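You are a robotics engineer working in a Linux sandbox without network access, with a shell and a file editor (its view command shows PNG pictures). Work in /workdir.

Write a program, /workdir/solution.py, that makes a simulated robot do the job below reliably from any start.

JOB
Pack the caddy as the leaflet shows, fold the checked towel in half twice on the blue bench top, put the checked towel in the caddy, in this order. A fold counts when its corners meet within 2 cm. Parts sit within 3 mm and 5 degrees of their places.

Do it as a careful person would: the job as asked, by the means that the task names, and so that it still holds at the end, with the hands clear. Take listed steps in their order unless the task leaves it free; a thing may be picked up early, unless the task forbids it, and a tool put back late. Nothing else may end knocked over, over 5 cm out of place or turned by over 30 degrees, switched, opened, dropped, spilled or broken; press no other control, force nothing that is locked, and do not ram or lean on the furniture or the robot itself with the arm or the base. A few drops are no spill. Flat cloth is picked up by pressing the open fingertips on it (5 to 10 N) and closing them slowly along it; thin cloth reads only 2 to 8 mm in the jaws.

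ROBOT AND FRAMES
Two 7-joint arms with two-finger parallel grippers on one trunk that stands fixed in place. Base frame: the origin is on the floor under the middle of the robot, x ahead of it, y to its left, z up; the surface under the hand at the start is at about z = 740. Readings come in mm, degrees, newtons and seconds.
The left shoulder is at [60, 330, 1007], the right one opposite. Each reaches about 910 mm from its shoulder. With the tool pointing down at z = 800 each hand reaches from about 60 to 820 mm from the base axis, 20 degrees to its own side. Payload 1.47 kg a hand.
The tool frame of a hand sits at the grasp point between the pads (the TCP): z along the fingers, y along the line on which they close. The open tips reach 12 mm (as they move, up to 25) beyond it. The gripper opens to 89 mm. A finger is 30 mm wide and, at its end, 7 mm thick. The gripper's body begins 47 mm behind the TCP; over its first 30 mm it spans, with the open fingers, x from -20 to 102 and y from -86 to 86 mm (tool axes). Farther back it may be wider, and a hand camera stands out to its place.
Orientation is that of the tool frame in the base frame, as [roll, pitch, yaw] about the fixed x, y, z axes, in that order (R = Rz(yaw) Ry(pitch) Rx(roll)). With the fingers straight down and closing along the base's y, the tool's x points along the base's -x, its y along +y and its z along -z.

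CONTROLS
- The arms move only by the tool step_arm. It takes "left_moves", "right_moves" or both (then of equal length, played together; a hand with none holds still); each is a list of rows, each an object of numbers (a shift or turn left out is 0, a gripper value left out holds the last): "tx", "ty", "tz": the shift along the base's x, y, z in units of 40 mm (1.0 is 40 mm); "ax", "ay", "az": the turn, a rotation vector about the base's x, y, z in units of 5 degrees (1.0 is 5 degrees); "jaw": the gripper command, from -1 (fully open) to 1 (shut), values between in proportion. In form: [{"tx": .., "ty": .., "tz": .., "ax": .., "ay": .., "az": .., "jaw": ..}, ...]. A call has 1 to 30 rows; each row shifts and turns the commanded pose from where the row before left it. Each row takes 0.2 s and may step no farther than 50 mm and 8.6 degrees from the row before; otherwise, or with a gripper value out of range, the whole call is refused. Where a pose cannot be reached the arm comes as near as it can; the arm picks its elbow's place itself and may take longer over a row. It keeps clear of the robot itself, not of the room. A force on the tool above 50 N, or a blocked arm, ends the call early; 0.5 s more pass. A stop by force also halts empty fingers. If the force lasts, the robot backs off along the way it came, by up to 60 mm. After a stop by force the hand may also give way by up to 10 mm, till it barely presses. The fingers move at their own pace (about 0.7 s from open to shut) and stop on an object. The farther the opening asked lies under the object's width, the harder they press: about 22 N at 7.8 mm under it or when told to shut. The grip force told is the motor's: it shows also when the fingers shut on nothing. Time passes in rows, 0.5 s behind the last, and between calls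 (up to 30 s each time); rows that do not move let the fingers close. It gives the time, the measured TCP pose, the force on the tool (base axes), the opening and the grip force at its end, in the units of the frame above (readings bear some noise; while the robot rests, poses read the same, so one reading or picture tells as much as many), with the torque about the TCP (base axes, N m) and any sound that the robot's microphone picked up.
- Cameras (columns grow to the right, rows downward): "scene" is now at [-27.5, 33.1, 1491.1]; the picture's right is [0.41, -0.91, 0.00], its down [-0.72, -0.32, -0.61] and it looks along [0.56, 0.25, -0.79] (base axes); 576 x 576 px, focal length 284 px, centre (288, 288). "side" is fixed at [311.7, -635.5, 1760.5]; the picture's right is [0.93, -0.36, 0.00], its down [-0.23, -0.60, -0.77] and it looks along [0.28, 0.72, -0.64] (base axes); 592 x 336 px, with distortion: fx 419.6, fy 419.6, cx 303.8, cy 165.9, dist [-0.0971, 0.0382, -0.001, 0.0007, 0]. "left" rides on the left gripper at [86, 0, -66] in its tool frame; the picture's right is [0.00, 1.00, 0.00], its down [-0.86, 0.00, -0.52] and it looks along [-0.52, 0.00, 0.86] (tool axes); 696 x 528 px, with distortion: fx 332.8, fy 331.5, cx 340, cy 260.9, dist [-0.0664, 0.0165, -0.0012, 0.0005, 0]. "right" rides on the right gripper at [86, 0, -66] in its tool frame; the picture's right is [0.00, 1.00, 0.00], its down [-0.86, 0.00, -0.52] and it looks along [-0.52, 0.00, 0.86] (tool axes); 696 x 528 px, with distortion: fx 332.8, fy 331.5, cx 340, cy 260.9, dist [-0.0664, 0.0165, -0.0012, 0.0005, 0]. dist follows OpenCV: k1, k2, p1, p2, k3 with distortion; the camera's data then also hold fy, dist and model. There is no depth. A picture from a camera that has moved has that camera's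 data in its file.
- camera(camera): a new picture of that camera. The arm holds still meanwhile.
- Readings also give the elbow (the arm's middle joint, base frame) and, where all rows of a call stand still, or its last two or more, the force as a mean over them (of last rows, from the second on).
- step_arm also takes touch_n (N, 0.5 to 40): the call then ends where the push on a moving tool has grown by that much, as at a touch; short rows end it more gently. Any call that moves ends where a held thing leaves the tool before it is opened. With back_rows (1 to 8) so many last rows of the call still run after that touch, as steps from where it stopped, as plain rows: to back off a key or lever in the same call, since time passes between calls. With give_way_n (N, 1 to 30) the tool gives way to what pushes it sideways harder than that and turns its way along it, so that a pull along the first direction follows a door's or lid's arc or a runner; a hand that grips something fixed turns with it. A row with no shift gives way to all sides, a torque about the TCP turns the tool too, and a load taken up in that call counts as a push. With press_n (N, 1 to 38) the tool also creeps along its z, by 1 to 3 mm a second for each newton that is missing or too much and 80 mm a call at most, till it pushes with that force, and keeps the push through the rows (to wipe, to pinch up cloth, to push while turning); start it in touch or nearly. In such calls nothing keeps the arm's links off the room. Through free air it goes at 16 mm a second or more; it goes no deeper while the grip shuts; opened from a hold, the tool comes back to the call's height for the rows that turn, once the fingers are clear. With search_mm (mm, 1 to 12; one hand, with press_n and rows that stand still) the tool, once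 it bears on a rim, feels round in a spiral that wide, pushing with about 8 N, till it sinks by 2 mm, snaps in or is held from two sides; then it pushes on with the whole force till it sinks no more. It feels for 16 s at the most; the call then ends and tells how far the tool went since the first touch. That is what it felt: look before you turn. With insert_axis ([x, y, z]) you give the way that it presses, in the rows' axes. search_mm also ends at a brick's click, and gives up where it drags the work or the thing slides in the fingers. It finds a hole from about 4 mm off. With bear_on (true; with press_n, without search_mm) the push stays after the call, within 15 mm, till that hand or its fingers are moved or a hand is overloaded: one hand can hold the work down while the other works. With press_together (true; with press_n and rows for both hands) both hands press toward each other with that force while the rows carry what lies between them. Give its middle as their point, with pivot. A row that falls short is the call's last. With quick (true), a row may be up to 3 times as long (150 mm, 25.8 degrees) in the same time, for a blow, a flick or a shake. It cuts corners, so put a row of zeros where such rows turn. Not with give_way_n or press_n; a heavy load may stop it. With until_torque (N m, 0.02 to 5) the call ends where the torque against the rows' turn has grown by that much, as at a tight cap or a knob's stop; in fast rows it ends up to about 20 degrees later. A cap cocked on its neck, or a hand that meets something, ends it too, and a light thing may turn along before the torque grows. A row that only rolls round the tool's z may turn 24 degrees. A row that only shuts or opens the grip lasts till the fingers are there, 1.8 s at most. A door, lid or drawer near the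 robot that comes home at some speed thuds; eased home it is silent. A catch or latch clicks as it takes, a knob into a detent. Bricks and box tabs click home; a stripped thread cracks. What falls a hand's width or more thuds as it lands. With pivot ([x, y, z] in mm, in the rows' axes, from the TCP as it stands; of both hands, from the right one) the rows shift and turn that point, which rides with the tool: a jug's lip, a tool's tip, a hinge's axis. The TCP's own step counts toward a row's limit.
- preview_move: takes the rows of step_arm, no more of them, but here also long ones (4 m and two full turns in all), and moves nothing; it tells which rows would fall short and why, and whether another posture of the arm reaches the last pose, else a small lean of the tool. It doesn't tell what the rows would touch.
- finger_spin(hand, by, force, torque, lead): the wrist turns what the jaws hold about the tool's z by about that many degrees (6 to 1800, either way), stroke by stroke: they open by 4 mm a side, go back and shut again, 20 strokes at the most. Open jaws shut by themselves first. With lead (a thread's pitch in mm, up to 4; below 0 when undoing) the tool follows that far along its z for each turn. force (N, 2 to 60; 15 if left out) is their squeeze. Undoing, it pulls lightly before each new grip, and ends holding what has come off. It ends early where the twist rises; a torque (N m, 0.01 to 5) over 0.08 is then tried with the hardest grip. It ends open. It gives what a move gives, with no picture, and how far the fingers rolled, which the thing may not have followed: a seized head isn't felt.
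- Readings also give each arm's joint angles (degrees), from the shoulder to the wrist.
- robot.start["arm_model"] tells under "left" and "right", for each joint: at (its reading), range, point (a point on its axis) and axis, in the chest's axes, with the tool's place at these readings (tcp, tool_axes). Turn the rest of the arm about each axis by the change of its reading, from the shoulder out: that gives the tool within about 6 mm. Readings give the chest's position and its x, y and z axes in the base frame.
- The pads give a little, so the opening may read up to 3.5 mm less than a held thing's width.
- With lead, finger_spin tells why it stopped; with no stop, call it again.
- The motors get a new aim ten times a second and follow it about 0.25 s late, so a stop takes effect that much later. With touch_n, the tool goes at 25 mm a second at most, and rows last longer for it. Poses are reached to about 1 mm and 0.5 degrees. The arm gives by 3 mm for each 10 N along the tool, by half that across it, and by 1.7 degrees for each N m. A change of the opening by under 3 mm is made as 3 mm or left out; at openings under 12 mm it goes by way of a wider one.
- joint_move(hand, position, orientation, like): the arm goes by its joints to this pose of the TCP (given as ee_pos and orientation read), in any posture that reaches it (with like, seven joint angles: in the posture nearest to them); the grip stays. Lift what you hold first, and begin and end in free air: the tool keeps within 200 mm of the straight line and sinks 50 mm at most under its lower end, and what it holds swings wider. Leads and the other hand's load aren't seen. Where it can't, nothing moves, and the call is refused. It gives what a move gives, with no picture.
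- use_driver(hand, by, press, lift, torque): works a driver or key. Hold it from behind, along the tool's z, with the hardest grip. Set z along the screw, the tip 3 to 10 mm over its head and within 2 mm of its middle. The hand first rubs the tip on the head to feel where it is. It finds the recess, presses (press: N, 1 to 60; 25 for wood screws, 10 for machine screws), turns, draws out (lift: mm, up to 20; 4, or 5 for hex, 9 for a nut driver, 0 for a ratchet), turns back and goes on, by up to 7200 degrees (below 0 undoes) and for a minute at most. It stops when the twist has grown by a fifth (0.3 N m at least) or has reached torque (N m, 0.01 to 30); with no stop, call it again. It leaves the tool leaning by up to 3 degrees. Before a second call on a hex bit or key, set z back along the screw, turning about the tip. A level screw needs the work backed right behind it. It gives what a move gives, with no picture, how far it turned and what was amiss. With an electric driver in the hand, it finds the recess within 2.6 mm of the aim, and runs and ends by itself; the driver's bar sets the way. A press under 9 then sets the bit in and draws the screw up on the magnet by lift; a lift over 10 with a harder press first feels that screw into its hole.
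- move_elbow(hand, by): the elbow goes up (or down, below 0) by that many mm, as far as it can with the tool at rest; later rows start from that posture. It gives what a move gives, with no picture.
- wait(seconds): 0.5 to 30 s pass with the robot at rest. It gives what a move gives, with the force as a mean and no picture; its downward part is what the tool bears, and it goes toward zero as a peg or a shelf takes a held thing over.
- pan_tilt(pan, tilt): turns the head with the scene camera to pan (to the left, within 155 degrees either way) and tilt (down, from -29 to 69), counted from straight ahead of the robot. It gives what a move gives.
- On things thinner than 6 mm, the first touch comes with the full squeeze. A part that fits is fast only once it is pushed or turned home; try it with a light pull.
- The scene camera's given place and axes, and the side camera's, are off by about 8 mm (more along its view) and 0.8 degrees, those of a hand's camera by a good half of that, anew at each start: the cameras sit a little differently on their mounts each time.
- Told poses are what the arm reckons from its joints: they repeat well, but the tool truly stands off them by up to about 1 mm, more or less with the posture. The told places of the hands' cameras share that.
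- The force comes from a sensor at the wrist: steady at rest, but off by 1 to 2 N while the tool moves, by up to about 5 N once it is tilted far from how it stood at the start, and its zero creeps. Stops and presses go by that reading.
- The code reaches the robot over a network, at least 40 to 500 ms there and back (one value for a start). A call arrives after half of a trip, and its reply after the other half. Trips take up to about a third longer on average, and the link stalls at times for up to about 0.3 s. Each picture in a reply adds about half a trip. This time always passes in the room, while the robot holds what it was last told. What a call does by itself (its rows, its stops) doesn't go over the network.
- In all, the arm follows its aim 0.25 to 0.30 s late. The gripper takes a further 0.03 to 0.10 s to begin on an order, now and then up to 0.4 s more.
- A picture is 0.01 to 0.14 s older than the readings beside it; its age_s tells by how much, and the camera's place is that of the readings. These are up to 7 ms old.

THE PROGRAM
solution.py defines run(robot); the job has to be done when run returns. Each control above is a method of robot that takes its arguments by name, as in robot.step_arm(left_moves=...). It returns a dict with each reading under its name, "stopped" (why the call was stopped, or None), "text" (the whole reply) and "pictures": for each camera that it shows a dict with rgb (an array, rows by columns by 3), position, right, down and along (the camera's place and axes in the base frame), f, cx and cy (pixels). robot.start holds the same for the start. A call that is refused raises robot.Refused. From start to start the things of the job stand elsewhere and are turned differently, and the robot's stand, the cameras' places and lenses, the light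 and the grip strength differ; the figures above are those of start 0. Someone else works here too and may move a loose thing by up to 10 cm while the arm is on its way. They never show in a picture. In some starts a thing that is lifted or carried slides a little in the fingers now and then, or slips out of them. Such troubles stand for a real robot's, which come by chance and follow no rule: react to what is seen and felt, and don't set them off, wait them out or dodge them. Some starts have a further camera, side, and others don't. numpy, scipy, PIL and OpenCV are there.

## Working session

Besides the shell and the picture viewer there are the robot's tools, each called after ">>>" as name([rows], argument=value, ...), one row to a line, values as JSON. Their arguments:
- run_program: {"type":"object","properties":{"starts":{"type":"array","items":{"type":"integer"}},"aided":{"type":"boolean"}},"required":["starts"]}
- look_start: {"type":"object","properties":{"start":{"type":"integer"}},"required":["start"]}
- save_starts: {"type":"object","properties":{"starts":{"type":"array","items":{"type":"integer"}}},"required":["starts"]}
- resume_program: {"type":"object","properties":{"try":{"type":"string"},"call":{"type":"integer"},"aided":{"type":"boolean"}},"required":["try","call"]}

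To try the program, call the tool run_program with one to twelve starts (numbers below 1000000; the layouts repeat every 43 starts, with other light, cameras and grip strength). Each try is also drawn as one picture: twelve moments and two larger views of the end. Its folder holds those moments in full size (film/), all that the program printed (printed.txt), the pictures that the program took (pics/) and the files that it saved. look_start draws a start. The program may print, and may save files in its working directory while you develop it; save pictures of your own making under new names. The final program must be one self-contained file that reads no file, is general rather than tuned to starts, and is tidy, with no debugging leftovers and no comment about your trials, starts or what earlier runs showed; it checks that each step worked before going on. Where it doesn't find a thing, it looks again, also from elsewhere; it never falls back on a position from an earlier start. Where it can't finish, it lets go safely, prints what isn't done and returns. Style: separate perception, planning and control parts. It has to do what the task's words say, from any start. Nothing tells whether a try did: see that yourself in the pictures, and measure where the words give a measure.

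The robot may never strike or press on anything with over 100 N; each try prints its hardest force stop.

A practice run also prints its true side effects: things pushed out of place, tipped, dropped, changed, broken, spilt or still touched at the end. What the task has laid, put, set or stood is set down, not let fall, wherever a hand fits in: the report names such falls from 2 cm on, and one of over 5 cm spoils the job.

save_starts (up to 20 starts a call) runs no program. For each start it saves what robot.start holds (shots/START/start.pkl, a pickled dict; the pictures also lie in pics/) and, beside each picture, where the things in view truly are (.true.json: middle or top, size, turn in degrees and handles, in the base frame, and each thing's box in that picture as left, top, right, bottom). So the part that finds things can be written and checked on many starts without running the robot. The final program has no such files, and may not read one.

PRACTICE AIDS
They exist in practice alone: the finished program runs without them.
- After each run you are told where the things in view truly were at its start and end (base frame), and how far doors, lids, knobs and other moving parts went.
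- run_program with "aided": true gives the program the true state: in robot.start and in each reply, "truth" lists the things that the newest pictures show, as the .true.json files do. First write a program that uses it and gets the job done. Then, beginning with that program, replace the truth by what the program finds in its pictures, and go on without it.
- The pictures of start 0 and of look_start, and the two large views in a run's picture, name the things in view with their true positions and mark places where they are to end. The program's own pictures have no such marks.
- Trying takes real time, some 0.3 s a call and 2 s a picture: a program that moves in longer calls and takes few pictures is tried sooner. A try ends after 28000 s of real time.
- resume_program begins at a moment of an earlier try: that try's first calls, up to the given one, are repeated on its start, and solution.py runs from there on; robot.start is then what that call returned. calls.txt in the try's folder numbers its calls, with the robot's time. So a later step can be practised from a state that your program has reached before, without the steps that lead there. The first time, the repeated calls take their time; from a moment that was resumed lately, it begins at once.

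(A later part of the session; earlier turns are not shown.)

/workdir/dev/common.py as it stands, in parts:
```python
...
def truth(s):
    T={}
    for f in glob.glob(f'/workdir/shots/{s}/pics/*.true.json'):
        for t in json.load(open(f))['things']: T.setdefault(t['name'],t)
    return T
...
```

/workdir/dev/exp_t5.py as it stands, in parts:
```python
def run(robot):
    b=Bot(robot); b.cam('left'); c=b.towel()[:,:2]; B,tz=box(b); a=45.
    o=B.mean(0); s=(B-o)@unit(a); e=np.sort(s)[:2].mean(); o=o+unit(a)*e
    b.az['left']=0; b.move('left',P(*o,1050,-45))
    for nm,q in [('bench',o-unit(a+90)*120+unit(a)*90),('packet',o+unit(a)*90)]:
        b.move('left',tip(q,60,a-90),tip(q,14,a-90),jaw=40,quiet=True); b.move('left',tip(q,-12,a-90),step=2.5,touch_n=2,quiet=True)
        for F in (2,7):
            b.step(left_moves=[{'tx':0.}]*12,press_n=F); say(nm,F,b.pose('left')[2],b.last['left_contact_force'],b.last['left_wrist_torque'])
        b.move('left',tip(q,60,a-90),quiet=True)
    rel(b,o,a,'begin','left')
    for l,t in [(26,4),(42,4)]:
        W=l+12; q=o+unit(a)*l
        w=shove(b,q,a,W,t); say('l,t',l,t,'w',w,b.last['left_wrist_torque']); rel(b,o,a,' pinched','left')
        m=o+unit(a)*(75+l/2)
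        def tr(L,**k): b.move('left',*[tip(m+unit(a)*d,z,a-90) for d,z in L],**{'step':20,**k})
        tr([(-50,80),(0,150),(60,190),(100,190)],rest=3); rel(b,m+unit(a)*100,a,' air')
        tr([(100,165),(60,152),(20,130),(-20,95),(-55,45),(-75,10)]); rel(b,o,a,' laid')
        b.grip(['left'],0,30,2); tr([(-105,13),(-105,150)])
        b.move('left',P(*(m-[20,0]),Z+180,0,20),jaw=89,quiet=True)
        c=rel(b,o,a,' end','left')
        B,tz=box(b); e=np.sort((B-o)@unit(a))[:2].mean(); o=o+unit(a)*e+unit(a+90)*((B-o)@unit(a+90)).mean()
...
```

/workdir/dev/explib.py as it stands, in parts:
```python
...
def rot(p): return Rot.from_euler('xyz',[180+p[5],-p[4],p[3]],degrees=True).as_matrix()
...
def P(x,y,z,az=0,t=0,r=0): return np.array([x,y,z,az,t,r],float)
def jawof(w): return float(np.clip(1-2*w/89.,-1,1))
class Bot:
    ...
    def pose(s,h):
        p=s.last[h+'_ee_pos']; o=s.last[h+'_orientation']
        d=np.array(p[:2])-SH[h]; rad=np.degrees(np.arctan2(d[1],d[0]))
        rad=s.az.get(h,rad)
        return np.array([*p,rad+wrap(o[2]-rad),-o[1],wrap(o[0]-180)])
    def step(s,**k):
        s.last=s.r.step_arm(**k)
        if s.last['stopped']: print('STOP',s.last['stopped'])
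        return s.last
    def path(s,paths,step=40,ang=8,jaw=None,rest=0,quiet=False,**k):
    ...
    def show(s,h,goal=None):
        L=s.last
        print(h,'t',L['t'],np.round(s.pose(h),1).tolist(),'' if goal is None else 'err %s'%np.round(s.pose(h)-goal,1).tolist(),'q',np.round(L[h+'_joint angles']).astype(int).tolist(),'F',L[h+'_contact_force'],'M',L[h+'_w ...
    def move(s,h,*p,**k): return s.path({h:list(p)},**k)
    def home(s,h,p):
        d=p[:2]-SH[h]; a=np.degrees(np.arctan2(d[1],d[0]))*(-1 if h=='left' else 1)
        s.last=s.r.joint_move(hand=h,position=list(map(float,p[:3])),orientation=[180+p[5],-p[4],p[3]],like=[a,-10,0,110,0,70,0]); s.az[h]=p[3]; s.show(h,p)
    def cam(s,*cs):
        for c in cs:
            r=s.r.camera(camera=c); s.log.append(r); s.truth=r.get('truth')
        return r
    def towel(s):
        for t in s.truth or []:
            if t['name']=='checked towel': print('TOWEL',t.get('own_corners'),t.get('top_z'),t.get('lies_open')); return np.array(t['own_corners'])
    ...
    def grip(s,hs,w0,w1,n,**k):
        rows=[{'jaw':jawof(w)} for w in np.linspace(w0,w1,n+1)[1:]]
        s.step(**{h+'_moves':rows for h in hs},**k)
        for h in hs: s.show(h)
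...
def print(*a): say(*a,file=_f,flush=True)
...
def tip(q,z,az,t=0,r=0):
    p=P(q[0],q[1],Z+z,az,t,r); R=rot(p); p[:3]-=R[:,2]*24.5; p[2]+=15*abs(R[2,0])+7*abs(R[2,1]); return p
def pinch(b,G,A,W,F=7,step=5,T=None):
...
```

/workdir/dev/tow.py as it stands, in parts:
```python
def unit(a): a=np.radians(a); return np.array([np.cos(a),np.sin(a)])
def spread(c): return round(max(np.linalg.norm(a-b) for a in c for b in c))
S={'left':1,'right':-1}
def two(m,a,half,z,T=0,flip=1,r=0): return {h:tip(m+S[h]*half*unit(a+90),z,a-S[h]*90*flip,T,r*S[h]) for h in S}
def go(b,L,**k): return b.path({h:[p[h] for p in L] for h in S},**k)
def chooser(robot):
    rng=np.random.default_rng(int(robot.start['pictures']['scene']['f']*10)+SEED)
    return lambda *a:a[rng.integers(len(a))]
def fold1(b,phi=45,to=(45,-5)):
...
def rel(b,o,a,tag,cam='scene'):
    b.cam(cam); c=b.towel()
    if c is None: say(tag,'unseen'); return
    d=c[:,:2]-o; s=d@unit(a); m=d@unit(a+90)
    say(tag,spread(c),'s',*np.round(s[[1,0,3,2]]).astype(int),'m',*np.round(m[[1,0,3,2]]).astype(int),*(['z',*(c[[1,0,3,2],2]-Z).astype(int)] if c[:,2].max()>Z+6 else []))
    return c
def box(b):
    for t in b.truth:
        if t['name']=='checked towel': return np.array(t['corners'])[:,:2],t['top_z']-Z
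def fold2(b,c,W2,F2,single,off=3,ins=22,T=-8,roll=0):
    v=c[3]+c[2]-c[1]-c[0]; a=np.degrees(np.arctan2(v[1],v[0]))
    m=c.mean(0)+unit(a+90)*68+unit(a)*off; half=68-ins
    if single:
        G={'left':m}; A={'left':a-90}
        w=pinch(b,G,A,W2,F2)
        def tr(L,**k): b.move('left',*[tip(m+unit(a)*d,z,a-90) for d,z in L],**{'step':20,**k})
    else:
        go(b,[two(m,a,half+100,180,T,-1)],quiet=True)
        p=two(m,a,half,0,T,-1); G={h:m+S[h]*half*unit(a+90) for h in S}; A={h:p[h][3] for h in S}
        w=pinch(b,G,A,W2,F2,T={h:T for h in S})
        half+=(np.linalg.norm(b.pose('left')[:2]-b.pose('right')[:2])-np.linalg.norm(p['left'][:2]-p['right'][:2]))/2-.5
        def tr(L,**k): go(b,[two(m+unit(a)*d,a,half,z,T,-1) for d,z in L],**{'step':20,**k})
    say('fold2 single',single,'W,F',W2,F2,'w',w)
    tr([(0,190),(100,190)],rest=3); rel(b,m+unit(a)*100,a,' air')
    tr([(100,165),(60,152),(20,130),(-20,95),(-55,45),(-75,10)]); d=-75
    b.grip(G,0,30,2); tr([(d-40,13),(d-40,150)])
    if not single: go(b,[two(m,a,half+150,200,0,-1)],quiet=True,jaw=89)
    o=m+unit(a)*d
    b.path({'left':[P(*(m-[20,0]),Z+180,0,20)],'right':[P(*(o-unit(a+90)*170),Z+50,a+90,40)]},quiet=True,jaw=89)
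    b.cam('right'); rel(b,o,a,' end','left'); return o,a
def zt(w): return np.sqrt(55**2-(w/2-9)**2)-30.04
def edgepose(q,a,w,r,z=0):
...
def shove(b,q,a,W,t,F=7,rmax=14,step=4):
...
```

>>> resume_program(try="011_start13", call=61, aided=true)

```text
start 13: the program ran to its end; ended at 210 s after 39 calls; force stops 5, the hardest at 55 N; side effects: none; picture: runs/014_start13/film.png
truly, at the start (base frame, mm): wooden caddy middle [397.0, 570.0, 861.0], turned -17.0 degrees; oil bottle middle [741.0, 86.0, 890.0], turned -108.0 degrees; tape roll middle [629.0, 191.0, 844.0], turned 128.0 degrees; round capacitor middle [439.0, -142.0, 869.0], turned -176.0 degrees; pocket torch middle [711.0, 307.0, 890.0], turned -53.0 degrees; grease tin middle [575.0, 301.0, 858.0], turned -25.0 degrees; solder tube middle [598.0, 15.0, 872.0], turned 13.0 degrees; copper wire reel middle [619.0, -168.0, 860.0], turned 75.0 degrees; fuse tube middle [569.0, -44.0, 862.0], turned 72.0 degrees; checked towel middle [345.0, 137.0, 836.0], its own corners [[236.0, -62.0, 836.0], [511.0, -14.0, 836.0], [446.0, 334.0, 836.0], [180.0, 290.0, 836.0]], 100% lying open; blue bench top top [585.0, 345.0, 835.0], turned -90.0 degrees; caddy top [380.0, 515.0, 843.0], turned -17.0 degrees; caddy leaflet middle [713.0, 626.0, 968.0], turned -88.0 degrees; run capacitor middle [480.0, -328.0, 749.0], turned -82.0 degrees
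truly, at the end (base frame, mm): wooden caddy middle [397.0, 570.0, 861.0], turned -17.0 degrees; oil bottle middle [741.0, 86.0, 890.0], turned -108.0 degrees; tape roll middle [629.0, 191.0, 844.0], turned 128.0 degrees; round capacitor middle [439.0, -142.0, 869.0], turned -176.0 degrees; pocket torch middle [711.0, 307.0, 890.0], turned -53.0 degrees; grease tin middle [575.0, 301.0, 858.0], turned -25.0 degrees; solder tube middle [598.0, 15.0, 872.0], turned 13.0 degrees; copper wire reel middle [619.0, -168.0, 860.0], turned 75.0 degrees; fuse tube middle [569.0, -44.0, 862.0], turned 72.0 degrees; checked towel middle [323.0, 80.0, 838.0], its own corners [[426.0, 114.0, 837.0], [424.0, 101.0, 836.0], [426.0, 110.0, 841.0], [428.0, 113.0, 839.0]], 27% lying open; caddy top [380.0, 515.0, 843.0], turned -17.0 degrees; run capacitor middle [480.0, -328.0, 749.0], turned -82.0 degrees; speed switch middle [560.0, -333.0, 750.0], turned -96.0 degrees; terminal block middle [640.0, -325.0, 749.0], turned -78.0 degrees
bench 2 981.2 [-0.1, 0.0, 0.9] [0.0, -0.01, 0.0]
bench 7 948.6 [0.0, 0.3, 0.5] [-0.05, 0.0, 0.0]
packet 2 938.4 [-0.3, 0.0, 0.6] [-0.01, -0.02, 0.0]
packet 7 921.7 [-1.1, -0.3, 1.3] [0.04, -0.16, 0.0]
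begin 15 s 174 183 187 186 m -53 -45 -47 -47
l,t 26 4 w 0.0 [-0.52, -0.43, 0.0]
 pinched 15 s 174 183 187 186 m -53 -45 -47 -47
 air 15 s -14 -5 -1 -2 m -53 -45 -47 -47
 laid 15 s 170 180 183 181 m -54 -45 -48 -47
 end 13 s 140 150 151 147 m -63 -55 -57 -58
l,t 42 4 w 0.0 [-0.32, -0.18, 0.05]
 pinched 13 s 175 185 186 182 m -61 -53 -55 -56
 air 13 s -21 -11 -10 -14 m -61 -53 -55 -56
 laid 13 s 175 185 186 182 m -61 -53 -55 -56
 end 13 s 175 185 186 182 m -61 -53 -55 -56
```

```bash
cd /workdir; tail -12 runs/011_start13/calls.txt | tr '\n' ';'; python - <<'EOF'
s=open('dev/exp_t5.py').read()
s=s.replace("b=Bot(robot); b.cam('left'); c=b.towel()","b=Bot(robot); leave(b); b.cam('left'); c=b.towel()")
s=s.replace("b.az['left']=0; b.move('left',P(*o,1050,-45))","b.move('left',P(*o,1050,-45))")
open('dev/exp_t5.py','w').write(s)
open('dev/tow.py','a').write('''
def leave(b):
    b.az={'left':135,'right':-45}; p={h:b.pose(h) for h in S}; u=unit(45)
    b.path({h:[p[h]+P(*(-u*35),3),p[h]+P(*(-u*35),120),p[h]+P(*(u*60+S[h]*unit(135)*70),170)] for h in S},step=20,quiet=True)
    b.path({'left':[P(330,100,1030,0,20)],'right':[P(300,-350,1100,0,0)]},jaw=89)
''')
EOF
cat dev/explib.py dev/tow.py dev/exp_t5.py > solution.py
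```

```text
50 107.1 s step_arm;51 108.1 s step_arm;52 109.1 s step_arm;53 109.4 s camera;54 112.0 s step_arm;55 112.3 s camera;56 113.4 s step_arm;57 114.4 s step_arm;58 115.9 s step_arm;59 116.9 s step_arm;60 117.9 s step_arm;61 118.2 s camera;
```

```bash
cd /workdir; python - <<'EOF'
s=open('dev/tow.py').read()
i=s.index("    o=m+unit(a)*d\n"); j=s.index("def zt(")
s=s[:i]+"""    o=m+unit(a)*d
    b.path({'left':[P(*(m-[20,0]),Z+180,0,20)],'right':[P(300,-350,1100,0,0)]},quiet=True,jaw=89)
    rel(b,o,a,' end','left'); return o,a
"""+s[j:]
open('dev/tow.py','w').write(s)
EOF
cat > dev/exp_t5.py <<'EOF'
def run(robot):
    b=Bot(robot); ch=chooser(robot)
    c=fold1(b); o,a=fold2(b,c,44,7,0,off=0)
    def crease(o):
        B,tz=box(b); e=np.sort((B-o)@unit(a))[:2].mean(); return o+unit(a)*e+unit(a+90)*((B-o)@unit(a+90)).mean()
    o=crease(o)
    if ch(0,0,1):
      for nm,q in [('bench',o+unit(a+90)*120+unit(a)*90),('packet',o+unit(a)*90)]:
        b.move('left',tip(q,60,a-90),tip(q,14,a-90),jaw=40,quiet=True); b.move('left',tip(q,-12,a-90),step=2.5,touch_n=2,quiet=True)
        for F in (2,7):
            b.step(left_moves=[{'tx':0.}]*12,press_n=F); say(nm,F,b.pose('left')[2],b.last['left_contact_force'][2],b.last['left_wrist_torque'])
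        b.move('left',tip(q,60,a-90),quiet=True)
    for it in range(2):
        l,t=ch(20,28,40),ch(3,5)
        W=l+12; q=o+unit(a)*l
        w=shove(b,q,a,W,t); say('l,t',l,t,'w',w,b.last['left_wrist_torque']); rel(b,o,a,' pinched','left')
        m=o+unit(a)*(75+l/2)
        def tr(L,**k): b.move('left',*[tip(m+unit(a)*d,z,a-90) for d,z in L],**{'step':20,**k})
        tr([(-50,80),(0,150),(60,190),(100,190)],rest=3)
        tr([(100,165),(60,152),(20,130),(-20,95),(-55,45),(-75,10)])
        b.grip(['left'],0,30,2); tr([(-105,13),(-105,150)])
        b.move('left',P(*(m-[20,0]),Z+180,0,20),jaw=89,quiet=True)
        c=rel(b,o,a,' end','left'); o=crease(o)
        if spread(c)>45: break
SEED=1
EOF
cat dev/explib.py dev/tow.py dev/exp_t5.py > solution.py
```

```text
(no output)
```

>>> run_program(starts=[13,56,99,142,185,228], aided=true)

```text
start 13: the program ran to its end; ended at 136 s after 46 calls; force stops 0; side effects: none; picture: runs/015_start13/film.png
truly, at the start (base frame, mm): wooden caddy middle [397.0, 570.0, 861.0], turned -17.0 degrees; oil bottle middle [741.0, 86.0, 890.0], turned -108.0 degrees; tape roll middle [629.0, 191.0, 844.0], turned 128.0 degrees; round capacitor middle [439.0, -142.0, 869.0], turned -176.0 degrees; pocket torch middle [711.0, 307.0, 890.0], turned -53.0 degrees; grease tin middle [575.0, 301.0, 858.0], turned -25.0 degrees; solder tube middle [598.0, 15.0, 872.0], turned 13.0 degrees; copper wire reel middle [619.0, -168.0, 860.0], turned 75.0 degrees; fuse tube middle [569.0, -44.0, 862.0], turned 72.0 degrees; checked towel middle [345.0, 137.0, 836.0], its own corners [[236.0, -62.0, 836.0], [511.0, -14.0, 836.0], [446.0, 334.0, 836.0], [180.0, 290.0, 836.0]], 100% lying open; blue bench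 top top [585.0, 345.0, 835.0], turned -90.0 degrees; caddy top [380.0, 515.0, 843.0], turned -17.0 degrees; caddy leaflet middle [713.0, 626.0, 968.0], turned -88.0 degrees; run capacitor middle [480.0, -328.0, 749.0], turned -82.0 degrees
truly, at the end (base frame, mm): wooden caddy middle [397.0, 570.0, 861.0], turned -17.0 degrees; oil bottle middle [741.0, 86.0, 890.0], turned -108.0 degrees; tape roll middle [629.0, 191.0, 844.0], turned 128.0 degrees; round capacitor middle [439.0, -142.0, 869.0], turned -176.0 degrees; pocket torch middle [711.0, 307.0, 890.0], turned -53.0 degrees; grease tin middle [575.0, 301.0, 858.0], turned -25.0 degrees; solder tube middle [598.0, 15.0, 872.0], turned 13.0 degrees; copper wire reel middle [619.0, -168.0, 860.0], turned 75.0 degrees; fuse tube middle [569.0, -44.0, 862.0], turned 72.0 degrees; checked towel middle [364.0, 153.0, 848.0], its own corners [[421.0, 185.0, 836.0], [451.0, 166.0, 836.0], [458.0, 146.0, 836.0], [432.0, 206.0, 836.0]], 27% lying open; caddy top [380.0, 515.0, 843.0], turned -17.0 degrees; run capacitor middle [480.0, -328.0, 749.0], turned -82.0 degrees; speed switch middle [560.0, -333.0, 750.0], turned -96.0 degrees
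w [2.4, 2.4] gaps [-3.  1. -1.] [ 0.  0. -2.]
fold2 single 0 W,F 44 7 w [4.0, 6.8]
 air 15 s -11 -8 -1 4 m -60 -61 -60 -62 z 22 17 17 24
 end 27 s 139 159 161 143 m -70 -62 -65 -84
l,t 40 5 w 3.2 [0.01, -0.11, 0.01]
 pinched 27 s 178 198 200 180 m -61 -52 -55 -73
 end 29 s 163 182 185 168 m -66 -56 -47 -59
l,t 40 3 w 10.4 [0.06, -0.08, 0.02]
 pinched 29 s 171 190 194 177 m -74 -64 -56 -67
 end 65 s 178 170 192 168 m -44 -9 -2 -63

start 56: the program ran to its end; ended at 106 s after 36 calls; force stops 0; side effects: none; picture: runs/015_start56/film.png
truly, at the start (base frame, mm): wooden caddy middle [397.0, 570.0, 861.0], turned -17.0 degrees; oil bottle middle [741.0, 86.0, 890.0], turned -108.0 degrees; tape roll middle [629.0, 191.0, 844.0], turned 128.0 degrees; round capacitor middle [439.0, -142.0, 869.0], turned -176.0 degrees; pocket torch middle [711.0, 307.0, 890.0], turned -53.0 degrees; grease tin middle [575.0, 301.0, 858.0], turned -25.0 degrees; solder tube middle [598.0, 15.0, 872.0], turned 13.0 degrees; copper wire reel middle [619.0, -168.0, 860.0], turned 75.0 degrees; fuse tube middle [569.0, -44.0, 862.0], turned 72.0 degrees; checked towel middle [345.0, 137.0, 836.0], its own corners [[236.0, -62.0, 836.0], [511.0, -14.0, 836.0], [446.0, 334.0, 836.0], [180.0, 290.0, 836.0]], 100% lying open; blue bench top top [585.0, 345.0, 835.0], turned -90.0 degrees; caddy top [380.0, 515.0, 843.0], turned -17.0 degrees; caddy leaflet middle [713.0, 626.0, 968.0], turned -88.0 degrees
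truly, at the end (base frame, mm): wooden caddy middle [397.0, 570.0, 861.0], turned -17.0 degrees; oil bottle middle [741.0, 86.0, 890.0], turned -108.0 degrees; tape roll middle [629.0, 191.0, 844.0], turned 128.0 degrees; round capacitor middle [439.0, -142.0, 869.0], turned -176.0 degrees; pocket torch middle [711.0, 307.0, 890.0], turned -53.0 degrees; grease tin middle [575.0, 301.0, 858.0], turned -25.0 degrees; solder tube middle [598.0, 15.0, 872.0], turned 13.0 degrees; copper wire reel middle [619.0, -168.0, 860.0], turned 75.0 degrees; fuse tube middle [569.0, -44.0, 862.0], turned 72.0 degrees; checked towel middle [360.0, 156.0, 843.0], its own corners [[429.0, 236.0, 836.0], [465.0, 141.0, 836.0], [467.0, 113.0, 836.0], [418.0, 250.0, 837.0]], 32% lying open; caddy top [380.0, 515.0, 843.0], turned -17.0 degrees; run capacitor middle [480.0, -328.0, 749.0], turned -82.0 degrees; speed switch middle [560.0, -333.0, 750.0], turned -96.0 degrees
w [2.4, 2.4] gaps [-3.  1. -1.] [ 0.  1. -2.]
fold2 single 0 W,F 44 7 w [4.3, 6.5]
 air 17 s -3 0 7 10 m -58 -59 -58 -66 z 21 17 17 27
 end 25 s 138 160 161 146 m -66 -61 -59 -77
l,t 28 3 w 11.1 [0.07, 0.0, 0.01]
 pinched 26 s 165 188 189 173 m -63 -56 -54 -73
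 end 146 s 163 204 206 144 m -68 25 43 -89

start 99: the program ran to its end; ended at 109 s after 36 calls; force stops 0; side effects: none; picture: runs/015_start99/film.png
truly, at the start (base frame, mm): wooden caddy middle [397.0, 570.0, 861.0], turned -17.0 degrees; oil bottle middle [741.0, 87.0, 890.0], turned -108.0 degrees; tape roll middle [628.0, 191.0, 844.0], turned 128.0 degrees; round capacitor middle [439.0, -142.0, 869.0], turned -176.0 degrees; pocket torch middle [710.0, 307.0, 890.0], turned -53.0 degrees; grease tin middle [575.0, 301.0, 858.0], turned -25.0 degrees; solder tube middle [598.0, 15.0, 872.0], turned 14.0 degrees; copper wire reel middle [619.0, -168.0, 860.0], turned 75.0 degrees; fuse tube middle [569.0, -43.0, 862.0], turned 72.0 degrees; checked towel middle [345.0, 137.0, 836.0], its own corners [[237.0, -62.0, 836.0], [511.0, -14.0, 836.0], [446.0, 334.0, 836.0], [180.0, 290.0, 836.0]], 100% lying open; blue bench top top [585.0, 345.0, 835.0], turned -90.0 degrees; caddy top [380.0, 515.0, 843.0], turned -17.0 degrees; caddy leaflet middle [712.0, 626.0, 968.0], turned -88.0 degrees
truly, at the end (base frame, mm): wooden caddy middle [397.0, 570.0, 861.0], turned -17.0 degrees; oil bottle middle [741.0, 87.0, 890.0], turned -108.0 degrees; tape roll middle [628.0, 191.0, 844.0], turned 128.0 degrees; round capacitor middle [439.0, -142.0, 869.0], turned -176.0 degrees; pocket torch middle [710.0, 307.0, 890.0], turned -53.0 degrees; grease tin middle [575.0, 301.0, 858.0], turned -25.0 degrees; solder tube middle [598.0, 15.0, 872.0], turned 14.0 degrees; copper wire reel middle [619.0, -168.0, 860.0], turned 75.0 degrees; fuse tube middle [569.0, -43.0, 862.0], turned 72.0 degrees; checked towel middle [372.0,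 139.0, 848.0], its own corners [[454.0, 157.0, 836.0], [410.0, 91.0, 836.0], [482.0, 128.0, 836.0], [455.0, 157.0, 838.0]], 26% lying open; caddy top [380.0, 515.0, 843.0], turned -17.0 degrees; run capacitor middle [481.0, -328.0, 749.0], turned -82.0 degrees; speed switch middle [560.0, -333.0, 750.0], turned -96.0 degrees
w [2.4, 2.4] gaps [-3.  1. -1.] [-1.  2. -1.]
fold2 single 0 W,F 44 7 w [3.8, 5.9]
 air 17 s -14 -9 -2 3 m -63 -61 -59 -63 z 23 17 17 23
 end 30 s 140 162 163 142 m -73 -63 -64 -86
l,t 20 5 w 3.5 [0.1, -0.12, 0.01]
 pinched 30 s 178 199 199 180 m -63 -53 -54 -77
 end 81 s 89 167 168 166 m -60 -44 -45 -85

start 142: the program ran to its end; ended at 105 s after 36 calls; force stops 0; side effects: none; picture: runs/015_start142/film.png
truly, at the start (base frame, mm): wooden caddy middle [397.0, 570.0, 861.0], turned -17.0 degrees; oil bottle middle [741.0, 86.0, 890.0], turned -108.0 degrees; tape roll middle [629.0, 191.0, 844.0], turned 128.0 degrees; round capacitor middle [439.0, -142.0, 869.0], turned -176.0 degrees; pocket torch middle [711.0, 307.0, 890.0], turned -53.0 degrees; grease tin middle [575.0, 301.0, 858.0], turned -25.0 degrees; solder tube middle [598.0, 15.0, 872.0], turned 13.0 degrees; copper wire reel middle [619.0, -168.0, 860.0], turned 75.0 degrees; fuse tube middle [569.0, -44.0, 862.0], turned 72.0 degrees; checked towel middle [345.0, 137.0, 836.0], its own corners [[236.0, -62.0, 836.0], [511.0, -14.0, 836.0], [446.0, 334.0, 836.0], [180.0, 290.0, 836.0]], 100% lying open; blue bench top top [585.0, 345.0, 835.0], turned -90.0 degrees; caddy top [380.0, 515.0, 843.0], turned -17.0 degrees; open fan base middle [540.0, -540.0, 775.0], turned -90.0 degrees; run capacitor middle [480.0, -328.0, 749.0], turned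 -82.0 degrees; speed switch middle [560.0, -333.0, 750.0], turned -96.0 degrees; terminal block middle [640.0, -325.0, 749.0], turned -78.0 degrees
truly, at the end (base frame, mm): wooden caddy middle [397.0, 570.0, 861.0], turned -17.0 degrees; oil bottle middle [741.0, 86.0, 890.0], turned -108.0 degrees; tape roll middle [629.0, 191.0, 844.0], turned 128.0 degrees; round capacitor middle [439.0, -142.0, 869.0], turned -176.0 degrees; pocket torch middle [711.0, 307.0, 890.0], turned -53.0 degrees; grease tin middle [575.0, 301.0, 858.0], turned -25.0 degrees; solder tube middle [598.0, 15.0, 872.0], turned 13.0 degrees; copper wire reel middle [619.0, -168.0, 860.0], turned 75.0 degrees; fuse tube middle [569.0, -44.0, 862.0], turned 72.0 degrees; checked towel middle [369.0, 153.0, 846.0], its own corners [[435.0, 195.0, 836.0], [454.0, 132.0, 836.0], [468.0, 138.0, 838.0], [437.0, 199.0, 836.0]], 27% lying open; caddy top [380.0, 515.0, 843.0], turned -17.0 degrees; run capacitor middle [480.0, -328.0, 749.0], turned -82.0 degrees; speed switch middle [560.0, -333.0, 750.0], turned -96.0 degrees
w [2.4, 2.4] gaps [-4.  1. -1.] [-1.  0. -2.]
fold2 single 0 W,F 44 7 w [6.0, 6.4]
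 air 29 s -23 -8 2 6 m -63 -62 -62 -67 z 24 16 17 24
 end 21 s 149 160 161 146 m -72 -67 -67 -83
l,t 28 5 w 11.2 [-0.02, 0.2, 0.04]
 pinched 23 s 174 184 186 169 m -66 -61 -62 -78
 end 69 s 147 178 182 161 m -66 -8 -7 -72

start 185: the program ran to its end; ended at 132 s after 46 calls; force stops 0; side effects: none; picture: runs/015_start185/film.png
truly, at the start (base frame, mm): wooden caddy middle [397.0, 570.0, 861.0], turned -17.0 degrees; oil bottle middle [741.0, 86.0, 890.0], turned -108.0 degrees; tape roll middle [629.0, 191.0, 844.0], turned 128.0 degrees; round capacitor middle [439.0, -142.0, 869.0], turned -176.0 degrees; pocket torch middle [711.0, 307.0, 890.0], turned -53.0 degrees; grease tin middle [575.0, 301.0, 858.0], turned -25.0 degrees; solder tube middle [598.0, 15.0, 872.0], turned 13.0 degrees; copper wire reel middle [619.0, -168.0, 860.0], turned 75.0 degrees; fuse tube middle [569.0, -44.0, 862.0], turned 72.0 degrees; checked towel middle [345.0, 137.0, 836.0], its own corners [[236.0, -62.0, 836.0], [511.0, -14.0, 836.0], [446.0, 334.0, 836.0], [180.0, 290.0, 836.0]], 100% lying open; blue bench top top [585.0, 345.0, 835.0], turned -90.0 degrees; caddy top [380.0, 515.0, 843.0], turned -17.0 degrees; caddy leaflet middle [713.0, 626.0, 968.0], turned -88.0 degrees
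truly, at the end (base frame, mm): wooden caddy middle [397.0, 570.0, 861.0], turned -17.0 degrees; oil bottle middle [741.0, 86.0, 890.0], turned -108.0 degrees; tape roll middle [629.0, 191.0, 844.0], turned 128.0 degrees; round capacitor middle [439.0, -142.0, 869.0], turned -176.0 degrees; pocket torch middle [711.0, 307.0, 890.0], turned -53.0 degrees; grease tin middle [575.0, 301.0, 858.0], turned -25.0 degrees; solder tube middle [598.0, 15.0, 872.0], turned 13.0 degrees; copper wire reel middle [619.0, -168.0, 860.0], turned 75.0 degrees; fuse tube middle [569.0, -44.0, 862.0], turned 72.0 degrees; checked towel middle [361.0, 130.0, 839.0], its own corners [[466.0, 149.0, 837.0], [457.0, 145.0, 836.0], [470.0, 124.0, 836.0], [471.0, 152.0, 838.0]], 29% lying open; blue bench top top [585.0, 345.0, 835.0], turned -90.0 degrees; caddy top [380.0, 515.0, 843.0], turned -17.0 degrees; run capacitor middle [480.0, -328.0, 749.0], turned -82.0 degrees; speed switch middle [560.0, -333.0, 750.0], turned -96.0 degrees
w [2.4, 2.4] gaps [-3.  1. -1.] [ 0.  1. -2.]
fold2 single 0 W,F 44 7 w [4.0, 6.4]
 air 13 s -2 0 6 9 m -58 -59 -57 -60 z 21 16 16 24
 end 24 s 146 163 165 148 m -69 -65 -63 -80
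l,t 28 3 w 6.4 [-0.01, -0.12, -0.02]
 pinched 23 s 170 188 189 173 m -65 -59 -58 -75
 end 21 s 160 175 178 164 m -61 -59 -59 -75
l,t 28 5 w 6.4 [0.06, -0.13, 0.0]
 pinched 22 s 170 184 187 172 m -67 -66 -66 -82
 end 28 s 162 172 177 157 m -62 -66 -67 -86

start 228: the program ran to its end; ended at 132 s after 46 calls; force stops 0; side effects: none; picture: runs/015_start228/film.png
truly, at the start (base frame, mm): wooden caddy middle [397.0, 570.0, 861.0], turned -17.0 degrees; oil bottle middle [741.0, 87.0, 890.0], turned -108.0 degrees; tape roll middle [628.0, 191.0, 844.0], turned 128.0 degrees; round capacitor middle [439.0, -142.0, 869.0], turned -176.0 degrees; pocket torch middle [710.0, 307.0, 890.0], turned -53.0 degrees; grease tin middle [575.0, 301.0, 858.0], turned -25.0 degrees; solder tube middle [598.0, 15.0, 872.0], turned 14.0 degrees; copper wire reel middle [619.0, -168.0, 860.0], turned 75.0 degrees; fuse tube middle [569.0, -43.0, 862.0], turned 72.0 degrees; checked towel middle [345.0, 137.0, 836.0], its own corners [[237.0, -62.0, 836.0], [511.0, -14.0, 836.0], [446.0, 334.0, 836.0], [180.0, 290.0, 836.0]], 100% lying open; blue bench top top [585.0, 345.0, 835.0], turned -90.0 degrees; caddy top [380.0, 515.0, 843.0], turned -17.0 degrees; caddy leaflet middle [712.0, 626.0, 968.0], turned -88.0 degrees
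truly, at the end (base frame, mm): wooden caddy middle [397.0, 570.0, 861.0], turned -17.0 degrees; oil bottle middle [741.0, 87.0, 890.0], turned -108.0 degrees; tape roll middle [628.0, 191.0, 844.0], turned 128.0 degrees; round capacitor middle [439.0, -142.0, 869.0], turned -176.0 degrees; pocket torch middle [710.0, 307.0, 890.0], turned -53.0 degrees; grease tin middle [575.0, 301.0, 858.0], turned -25.0 degrees; solder tube middle [598.0, 15.0, 872.0], turned 14.0 degrees; copper wire reel middle [619.0, -168.0, 860.0], turned 75.0 degrees; fuse tube middle [569.0, -43.0, 862.0], turned 72.0 degrees; checked towel middle [365.0, 152.0, 847.0], its own corners [[431.0, 211.0, 836.0], [448.0, 134.0, 836.0], [472.0, 103.0, 836.0], [430.0, 222.0, 836.0]], 29% lying open; caddy top [380.0, 515.0, 843.0], turned -17.0 degrees; run capacitor middle [481.0, -328.0, 749.0], turned -82.0 degrees; speed switch middle [560.0, -333.0, 750.0], turned -96.0 degrees
w [2.3, 2.3] gaps [-4.  1. -1.] [-1.  2. -1.]
fold2 single 0 W,F 44 7 w [4.3, 5.9]
 air 18 s -19 -14 -7 -1 m -63 -63 -62 -63 z 23 18 18 24
 end 14 s 146 158 159 151 m -72 -67 -70 -78
bench 2 859.2 0.4 [0.01, -0.01, 0.0]
bench 7 859.1 7.6 [0.02, 0.12, -0.01]
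packet 2 863.0 2.6 [-0.06, 0.01, 0.0]
packet 7 862.5 7.2 [-0.02, 0.04, -0.01]
l,t 28 3 w 11.2 [0.03, -0.04, 0.01]
 pinched 15 s 168 181 182 173 m -69 -64 -66 -75
 end 126 s 141 183 191 136 m -62 5 13 -101
```

```bash
cd /workdir/dev; python -c "
from common import *
N=['oil bottle','tape roll','round capacitor','pocket torch','grease tin','solder tube','copper wire reel','fuse tube']
o=[]
for s in range(43):
    T=truth(s); b=T['blue bench top']['top']; xe,ye=b[0]-405,b[1]-540
    P=np.array([T[n]['centre'][:2] for n in N]); m=P[P[:,1]<ye+400]
    o.append((m[:,0].min()-xe if len(m) else 999,s,xe,ye,sorted(m.tolist())[:3]))
for k in sorted(o)[::-1][:5]: print(k)
import collections
G=[]
for s in range(43):
    T=truth(s); b=T['blue bench top']['top']; xe,ye=b[0]-405,b[1]-540
    for n,t in T.items():
        if n in N or 'foot_top_z' not in t or t['centre'][1]>ye: continue
        G.append((n,round(ye-t['centre'][1]),t['centre'][0],t['foot_top_z'][1],max(t['size'][:2])))
for n in set(g[0] for g in G):
    A=np.array([g[1:] for g in G if g[0]==n]); print(n,len(A),'dy',A[:,0].min(),A[:,0].max(),'x',A[:,1].min(),A[:,1].max(),'top',A[:,2].max(),'size',A[:,3].max())
"
```

```text
(np.float64(435.0), 32, 180.0, -95.0, [[615.0, -51.0], [625.0, 80.0], [646.0, 16.0]])
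(np.float64(399.0), 31, 230.0, -145.0, [[629.0, -99.0], [630.0, 109.0], [700.0, 156.0]])
(np.float64(379.0), 42, 180.0, -95.0, [[559.0, -3.0], [581.0, 274.0], [625.0, 163.0]])
(np.float64(373.0), 33, 280.0, -145.0, [[653.0, 224.0], [657.0, 73.0], [680.0, -75.0]])
(np.float64(363.0), 22, 230.0, -145.0, [[593.0, -32.0], [647.0, 150.0], [690.0, 16.0]])
cross screw 4 dy 538.0 538.0 x 485.0 585.0 top 768.0 size 9.0
terminal block 2 dy 130.0 130.0 x 640.0 640.0 top 759.0 size 36.0
speed switch 7 dy 138.0 138.0 x 560.0 660.0 top 761.0 size 34.0
open fan base 11 dy 345.0 345.0 x 540.0 640.0 top 799.0 size 233.0
run capacitor 14 dy 133.0 133.0 x 480.0 581.0 top 758.0 size 45.0
```

```bash
cd /workdir; cat >> dev/tow.py <<'EOF'
def fold1edge(b,ye,over,xc=400):
    c=b.towel()[:,:2]
    b.home('left',P(400,380,1100,0)); b.home('right',P(350,-30,1100,0))
    u=c[1]-c[0]+c[2]-c[3]; az=np.degrees(np.arctan2(u[1],u[0])); u=unit(az); v=unit(az+90)
    G={'left':(c[3]+c[2])/2-v*25,'right':(c[0]+c[1])/2+v*25}; A={'left':az-90,'right':az+90}
    w=pinch(b,G,A,52,7)
    b.path({h:[tip(G[h],160,A[h])] for h in G},step=20)
    m=(G['left']+G['right'])/2; half=np.linalg.norm(G['left']-G['right'])/2
    m2=np.array([xc+5,ye-over+half+25]); a2=0
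    m3=m2+unit(a2)*60
    go(b,[two(m+(m3-m)*t,az+(a2-az)*t,half,160) for t in np.linspace(0,1,9)[1:]],step=25,rest=3)
    go(b,[two(m2+unit(a2)*d,a2,half,z) for d,z in [(75,135),(55,105),(-35,20),(-75,8)]],step=15)
    b.grip(G,0,30,2)
    go(b,[two(m2+unit(a2)*d,a2,half,z) for d,z in [(-115,10),(-115,150)]],step=15,quiet=True)
    b.path({'left':[P(xc-30,ye+330,Z+230,-60,0)],'right':[P(xc,ye-70,Z+120,0,0,0)]},jaw=89,quiet=True)
    b.cam('left'); c=b.towel(); say('w',w,'gaps',c[0]-c[1],c[3]-c[2],'c0',c[0]); return c[:,:2]
def pt(x,y,z,az,r,t=0):
    p=P(x,y,Z+z,az,t,r); p[:3]-=rot(p)[:,2]*24.5; return p
def edgegrab(b,x,ye,beta,W=55,dz=-3):
    b.move('right',pt(x,ye-60,60,0,beta),pt(x,ye-50,dz+10,0,beta),jaw=W,quiet=True); b.cam('right')
    b.move('right',pt(x,ye-4,dz,0,beta),step=10,quiet=True)
    b.step(right_moves=[{'jaw':jawof(w)} for w in list(np.arange(W-8,10,-8))+[0,0,0]]); b.show('right'); b.cam('right')
    return b.last['right_grip_width']
EOF
cat > dev/exp_t6.py <<'EOF'
def run(robot):
    b=Bot(robot); ch=chooser(robot); ye=-95
    over=ch(22,30); beta=ch(55,72); end=ch(0,-25); H=ch(90,130)
    c=fold1edge(b,ye,over)
    x=c[0,0]-69; w=edgegrab(b,x,ye,beta); say('over,beta,end,H',over,beta,end,H,'w',w)
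    y0=ye-4; y1=c[2:,1].mean()-(over-4); x1=c[2:,0].mean()-69
    o=np.array([x1,c[2:,1].mean()])
    L=[pt(x+(x1-x)*(1-np.cos(t))/2,y0+(y1-y0)*(1-np.cos(t))/2,H*np.sin(t)+10*t/np.pi,0,beta+(end-beta)*t/np.pi) for t in np.linspace(0,np.pi,25)[1:]]
    b.path({'left':[P(330,ye+520,Z+260,-60,0)]},quiet=True)
    b.move('right',*L,step=25); rel(b,o,90,' held')
    b.grip(['right'],0,30,2)
    b.move('right',pt(x1,y1+35,12,0,end),pt(x1,y1+30,100,0,0),step=15,quiet=True)
    b.move('right',P(x1-30,y1-80,Z+160,0,20),jaw=89,quiet=True)
    rel(b,o,90,' end','right')
    B,tz=box(b); e=np.sort(B[:,1])[:2].mean(); q=np.array([B[:,0].mean(),e+80])
    b.move('right',tip(q,60,0),tip(q,14,0),jaw=60,quiet=True); b.move('right',tip(q,-12,0),step=2.5,touch_n=2,quiet=True)
    D=ye-over-e; n=int(abs(D)/10)+1; F=ch(3,6)
    b.step(right_moves=[{'tx':0.}]*3+[{'ty':D/n/40}]*n+[{'tx':0.}]*2,press_n=F); q[1]+=D
    b.move('right',tip(q,100,0),P(q[0]-30,q[1],Z+160,0,20),quiet=True); o[1]+=D
    rel(b,o,90,' dragged F%d'%F,'right')
    B,tz=box(b); x=B[:,0].mean(); w=edgegrab(b,x,ye,beta,dz=0); say(' crease w',w)
    b.move('right',pt(x,ye+20,90,0,beta/2),pt(x,ye+120,185,0,0),pt(x,ye+220,190,0,0),step=20,rest=3); rel(b,np.array([x,ye+220]),90,' air')
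    b.move('right',*[pt(x,ye+120+d,z,0,0) for d,z in [(100,160),(0,120),(-60,50),(-95,10)]],step=20)
    b.grip(['right'],0,30,2)
    b.move('right',pt(x,ye-10,20,0,0),pt(x,ye-10,100,0,0),P(x-30,ye+100,Z+160,0,20),step=20,quiet=True)
    rel(b,np.array([x,ye+25]),90,' end','right')
SEED=1
EOF
cat dev/explib.py dev/tow.py dev/exp_t6.py > solution.py
```

```text
(no output)
```

>>> run_program(starts=[32,75,118,161], aided=true)

```text
start 32: the program ran to its end; ended at 120 s after 41 calls; force stops 0; side effects: none; picture: runs/016_start32/film.png
truly, at the start (base frame, mm): wooden caddy middle [380.0, 702.0, 861.0], turned -22.0 degrees; oil bottle middle [625.0, 80.0, 890.0], turned 173.0 degrees; tape roll middle [709.0, 301.0, 844.0], turned 7.0 degrees; round capacitor middle [646.0, 16.0, 869.0], turned 117.0 degrees; pocket torch middle [640.0, 397.0, 890.0], turned 171.0 degrees; grease tin middle [534.0, 437.0, 858.0], turned 67.0 degrees; solder tube middle [670.0, -43.0, 872.0], turned -71.0 degrees; copper wire reel middle [723.0, 394.0, 860.0], turned 61.0 degrees; fuse tube middle [615.0, -51.0, 862.0], turned 70.0 degrees; checked towel middle [342.0, 250.0, 836.0], its own corners [[211.0, 65.0, 836.0], [489.0, 80.0, 836.0], [465.0, 434.0, 836.0], [196.0, 422.0, 836.0]], 100% lying open; blue bench top top [585.0, 445.0, 835.0], turned -90.0 degrees; caddy top [359.0, 649.0, 843.0], turned -22.0 degrees; caddy leaflet middle [743.0, 725.0, 968.0], turned -106.0 degrees; open fan base middle [540.0, -440.0, 775.0], turned -90.0 degrees
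truly, at the end (base frame, mm): wooden caddy middle [380.0, 702.0, 861.0], turned -22.0 degrees; oil bottle middle [625.0, 80.0, 890.0], turned 173.0 degrees; tape roll middle [709.0, 301.0, 844.0], turned 7.0 degrees; round capacitor middle [646.0, 16.0, 869.0], turned 117.0 degrees; pocket torch middle [640.0, 397.0, 890.0], turned 171.0 degrees; grease tin middle [534.0, 437.0, 858.0], turned 67.0 degrees; solder tube middle [670.0, -43.0, 872.0], turned -71.0 degrees; copper wire reel middle [723.0, 394.0, 860.0], turned 61.0 degrees; fuse tube middle [615.0, -51.0, 862.0], turned 70.0 degrees; checked towel middle [383.0, -9.0, 838.0], its own corners [[448.0, 94.0, 838.0], [449.0, 95.0, 836.0], [444.0, 62.0, 836.0], [446.0, 54.0, 836.0]], 28% lying open; blue bench top top [585.0, 445.0, 835.0], turned -90.0 degrees; caddy top [359.0, 649.0, 843.0], turned -22.0 degrees; run capacitor middle [481.0, -228.0, 749.0], turned -82.0 degrees; speed switch middle [560.0, -233.0, 750.0], turned -96.0 degrees; terminal block middle [640.0, -225.0, 749.0], turned -78.0 degrees
w [2.9, 2.9] gaps [-5.  1. -7.] [-1.  0. -2.] c0 [ 446. -122.  817.]
over,beta,end,H 30 72 0 130 w 12.4
 held 63 s 1 -57 -4 -4 m -68 -55 -68 -68 z 43 23 1 3
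 end 31 s 26 26 -4 -4 m -74 -68 -68 -68
 dragged F6 31 s 28 27 -2 -2 m -74 -68 -68 -70
 crease w 6.8
 air 33 s 3 13 -1 2 m -63 -65 -59 -58 z 22 30 55 51
 end 41 s 165 164 124 132 m -65 -64 -62 -60

start 75: the program ran to its end; ended at 116 s after 41 calls; force stops 0; side effects: none; picture: runs/016_start75/film.png
truly, at the start (base frame, mm): wooden caddy middle [380.0, 702.0, 861.0], turned -22.0 degrees; oil bottle middle [625.0, 80.0, 890.0], turned 173.0 degrees; tape roll middle [709.0, 301.0, 844.0], turned 7.0 degrees; round capacitor middle [646.0, 16.0, 869.0], turned 117.0 degrees; pocket torch middle [640.0, 397.0, 890.0], turned 171.0 degrees; grease tin middle [534.0, 437.0, 858.0], turned 67.0 degrees; solder tube middle [670.0, -43.0, 872.0], turned -71.0 degrees; copper wire reel middle [723.0, 394.0, 860.0], turned 61.0 degrees; fuse tube middle [615.0, -51.0, 862.0], turned 70.0 degrees; checked towel middle [342.0, 250.0, 836.0], its own corners [[211.0, 65.0, 836.0], [489.0, 80.0, 836.0], [465.0, 434.0, 836.0], [196.0, 422.0, 836.0]], 100% lying open; blue bench top top [585.0, 445.0, 835.0], turned -90.0 degrees; caddy top [359.0, 649.0, 843.0], turned -22.0 degrees; run capacitor middle [481.0, -228.0, 749.0], turned -82.0 degrees; speed switch middle [560.0, -233.0, 750.0], turned -96.0 degrees
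truly, at the end (base frame, mm): wooden caddy middle [380.0, 702.0, 861.0], turned -22.0 degrees; oil bottle middle [625.0, 80.0, 890.0], turned 173.0 degrees; tape roll middle [709.0, 301.0, 844.0], turned 7.0 degrees; round capacitor middle [646.0, 16.0, 869.0], turned 117.0 degrees; pocket torch middle [640.0, 397.0, 890.0], turned 171.0 degrees; grease tin middle [534.0, 437.0, 858.0], turned 67.0 degrees; solder tube middle [670.0, -43.0, 872.0], turned -71.0 degrees; copper wire reel middle [723.0, 394.0, 860.0], turned 61.0 degrees; fuse tube middle [615.0, -51.0, 862.0], turned 70.0 degrees; checked towel middle [385.0, -11.0, 839.0], its own corners [[453.0, 78.0, 839.0], [451.0, 80.0, 838.0], [443.0, 75.0, 836.0], [447.0, 66.0, 836.0]], 27% lying open; blue bench top top [585.0, 445.0, 835.0], turned -90.0 degrees; caddy top [359.0, 649.0, 843.0], turned -22.0 degrees; run capacitor middle [481.0, -228.0, 749.0], turned -82.0 degrees; speed switch middle [560.0, -233.0, 750.0], turned -96.0 degrees; terminal block middle [640.0, -225.0, 749.0], turned -78.0 degrees
w [2.4, 2.9] gaps [-4.  1. -7.] [-2.  1. -2.] c0 [ 447. -123.  819.]
over,beta,end,H 30 72 -25 90 w 5.3
 held 42 s -3 -13 0 0 m -68 -67 -68 -70 z 29 41 1 3
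 end 6 s 4 3 0 0 m -72 -70 -68 -70
 dragged F6 6 s 6 5 3 2 m -73 -72 -70 -71
 crease w 7.3
 air 16 s -1 4 -7 -3 m -67 -73 -62 -61 z 33 41 37 33
 end 15 s 150 148 136 145 m -68 -70 -64 -60

start 118: the program ran to its end; ended at 105 s after 41 calls; force stops 0; side effects: none; picture: runs/016_start118/film.png
truly, at the start (base frame, mm): wooden caddy middle [380.0, 702.0, 861.0], turned -22.0 degrees; oil bottle middle [625.0, 80.0, 890.0], turned 173.0 degrees; tape roll middle [709.0, 301.0, 844.0], turned 7.0 degrees; round capacitor middle [646.0, 16.0, 869.0], turned 117.0 degrees; pocket torch middle [640.0, 397.0, 890.0], turned 171.0 degrees; grease tin middle [534.0, 437.0, 858.0], turned 67.0 degrees; solder tube middle [670.0, -43.0, 872.0], turned -71.0 degrees; copper wire reel middle [723.0, 394.0, 860.0], turned 61.0 degrees; fuse tube middle [615.0, -51.0, 862.0], turned 70.0 degrees; checked towel middle [342.0, 250.0, 836.0], its own corners [[211.0, 65.0, 836.0], [489.0, 80.0, 836.0], [465.0, 434.0, 836.0], [196.0, 422.0, 836.0]], 100% lying open; blue bench top top [585.0, 445.0, 835.0], turned -90.0 degrees; caddy top [359.0, 649.0, 843.0], turned -22.0 degrees; caddy leaflet middle [743.0, 725.0, 968.0], turned -106.0 degrees
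truly, at the end (base frame, mm): wooden caddy middle [380.0, 702.0, 861.0], turned -22.0 degrees; oil bottle middle [625.0, 80.0, 890.0], turned 173.0 degrees; tape roll middle [709.0, 301.0, 844.0], turned 7.0 degrees; round capacitor middle [646.0, 16.0, 869.0], turned 117.0 degrees; pocket torch middle [640.0, 397.0, 890.0], turned 171.0 degrees; grease tin middle [534.0, 437.0, 858.0], turned 67.0 degrees; solder tube middle [670.0, -43.0, 872.0], turned -71.0 degrees; copper wire reel middle [723.0, 394.0, 860.0], turned 61.0 degrees; fuse tube middle [615.0, -51.0, 862.0], turned 70.0 degrees; checked towel middle [384.0, -8.0, 838.0], its own corners [[447.0, 82.0, 840.0], [448.0, 81.0, 838.0], [443.0, 80.0, 837.0], [447.0, 73.0, 836.0]], 27% lying open; blue bench top top [585.0, 445.0, 835.0], turned -90.0 degrees; caddy top [359.0, 649.0, 843.0], turned -22.0 degrees; run capacitor middle [481.0, -228.0, 749.0], turned -82.0 degrees; speed switch middle [560.0, -233.0, 750.0], turned -96.0 degrees; terminal block middle [640.0, -225.0, 749.0], turned -78.0 degrees
w [2.6, 2.6] gaps [-3. -1. -8.] [-1.  0. -2.] c0 [ 449. -119.  829.]
over,beta,end,H 22 55 -25 90 w 3.5
 held 48 s -2 -17 -3 -3 m -66 -66 -68 -68 z 34 47 1 3
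 end 10 s 7 6 -3 -3 m -68 -66 -68 -68
 dragged F6 10 s 9 8 -1 -1 m -70 -68 -70 -70
 crease w 6.7
 air 11 s -9 -5 -12 -10 m -66 -68 -64 -60 z 30 35 33 29
 end 10 s 151 152 143 150 m -65 -64 -64 -60

start 161: the program ran to its end; ended at 99 s after 41 calls; force stops 0; side effects: none; picture: runs/016_start161/film.png
truly, at the start (base frame, mm): wooden caddy middle [380.0, 702.0, 861.0], turned -22.0 degrees; oil bottle middle [625.0, 80.0, 890.0], turned 173.0 degrees; tape roll middle [709.0, 301.0, 844.0], turned 7.0 degrees; round capacitor middle [646.0, 16.0, 869.0], turned 117.0 degrees; pocket torch middle [640.0, 397.0, 890.0], turned 171.0 degrees; grease tin middle [534.0, 437.0, 858.0], turned 67.0 degrees; solder tube middle [670.0, -43.0, 872.0], turned -71.0 degrees; copper wire reel middle [723.0, 394.0, 860.0], turned 61.0 degrees; fuse tube middle [615.0, -51.0, 862.0], turned 70.0 degrees; checked towel middle [342.0, 250.0, 836.0], its own corners [[211.0, 65.0, 836.0], [489.0, 80.0, 836.0], [465.0, 434.0, 836.0], [196.0, 422.0, 836.0]], 100% lying open; blue bench top top [585.0, 445.0, 835.0], turned -90.0 degrees; caddy top [359.0, 649.0, 843.0], turned -22.0 degrees
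truly, at the end (base frame, mm): wooden caddy middle [380.0, 702.0, 861.0], turned -22.0 degrees; oil bottle middle [625.0, 80.0, 890.0], turned 173.0 degrees; tape roll middle [709.0, 301.0, 844.0], turned 7.0 degrees; round capacitor middle [646.0, 16.0, 869.0], turned 117.0 degrees; pocket torch middle [640.0, 397.0, 890.0], turned 171.0 degrees; grease tin middle [534.0, 437.0, 858.0], turned 67.0 degrees; solder tube middle [670.0, -43.0, 872.0], turned -71.0 degrees; copper wire reel middle [723.0, 394.0, 860.0], turned 61.0 degrees; fuse tube middle [615.0, -51.0, 862.0], turned 70.0 degrees; checked towel middle [382.0, -26.0, 840.0], its own corners [[444.0, 70.0, 837.0], [447.0, 69.0, 836.0], [444.0, 50.0, 837.0], [443.0, 41.0, 836.0]], 26% lying open; blue bench top top [585.0, 445.0, 835.0], turned -90.0 degrees; caddy top [359.0, 649.0, 843.0], turned -22.0 degrees; run capacitor middle [481.0, -228.0, 749.0], turned -82.0 degrees; speed switch middle [560.0, -233.0, 750.0], turned -96.0 degrees; terminal block middle [640.0, -225.0, 749.0], turned -78.0 degrees
w [2.4, 2.4] gaps [ -5.   2. -10.] [-2.  0. -2.] c0 [ 445. -121.  814.]
over,beta,end,H 30 55 -25 90 w 3.6
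 held 56 s 0 -48 -4 -4 m -71 -62 -67 -69 z 35 35 1 3
 end 16 s 10 11 -4 -4 m -72 -67 -67 -70 z 1 7 1 2
 dragged F3 15 s 10 9 -4 -4 m -72 -67 -67 -69 z 1 7 1 2
 crease w 6.9
 air 23 s 3 19 -2 3 m -63 -64 -58 -58 z 43 49 57 56
 end 29 s 139 140 111 120 m -65 -62 -61 -62
```

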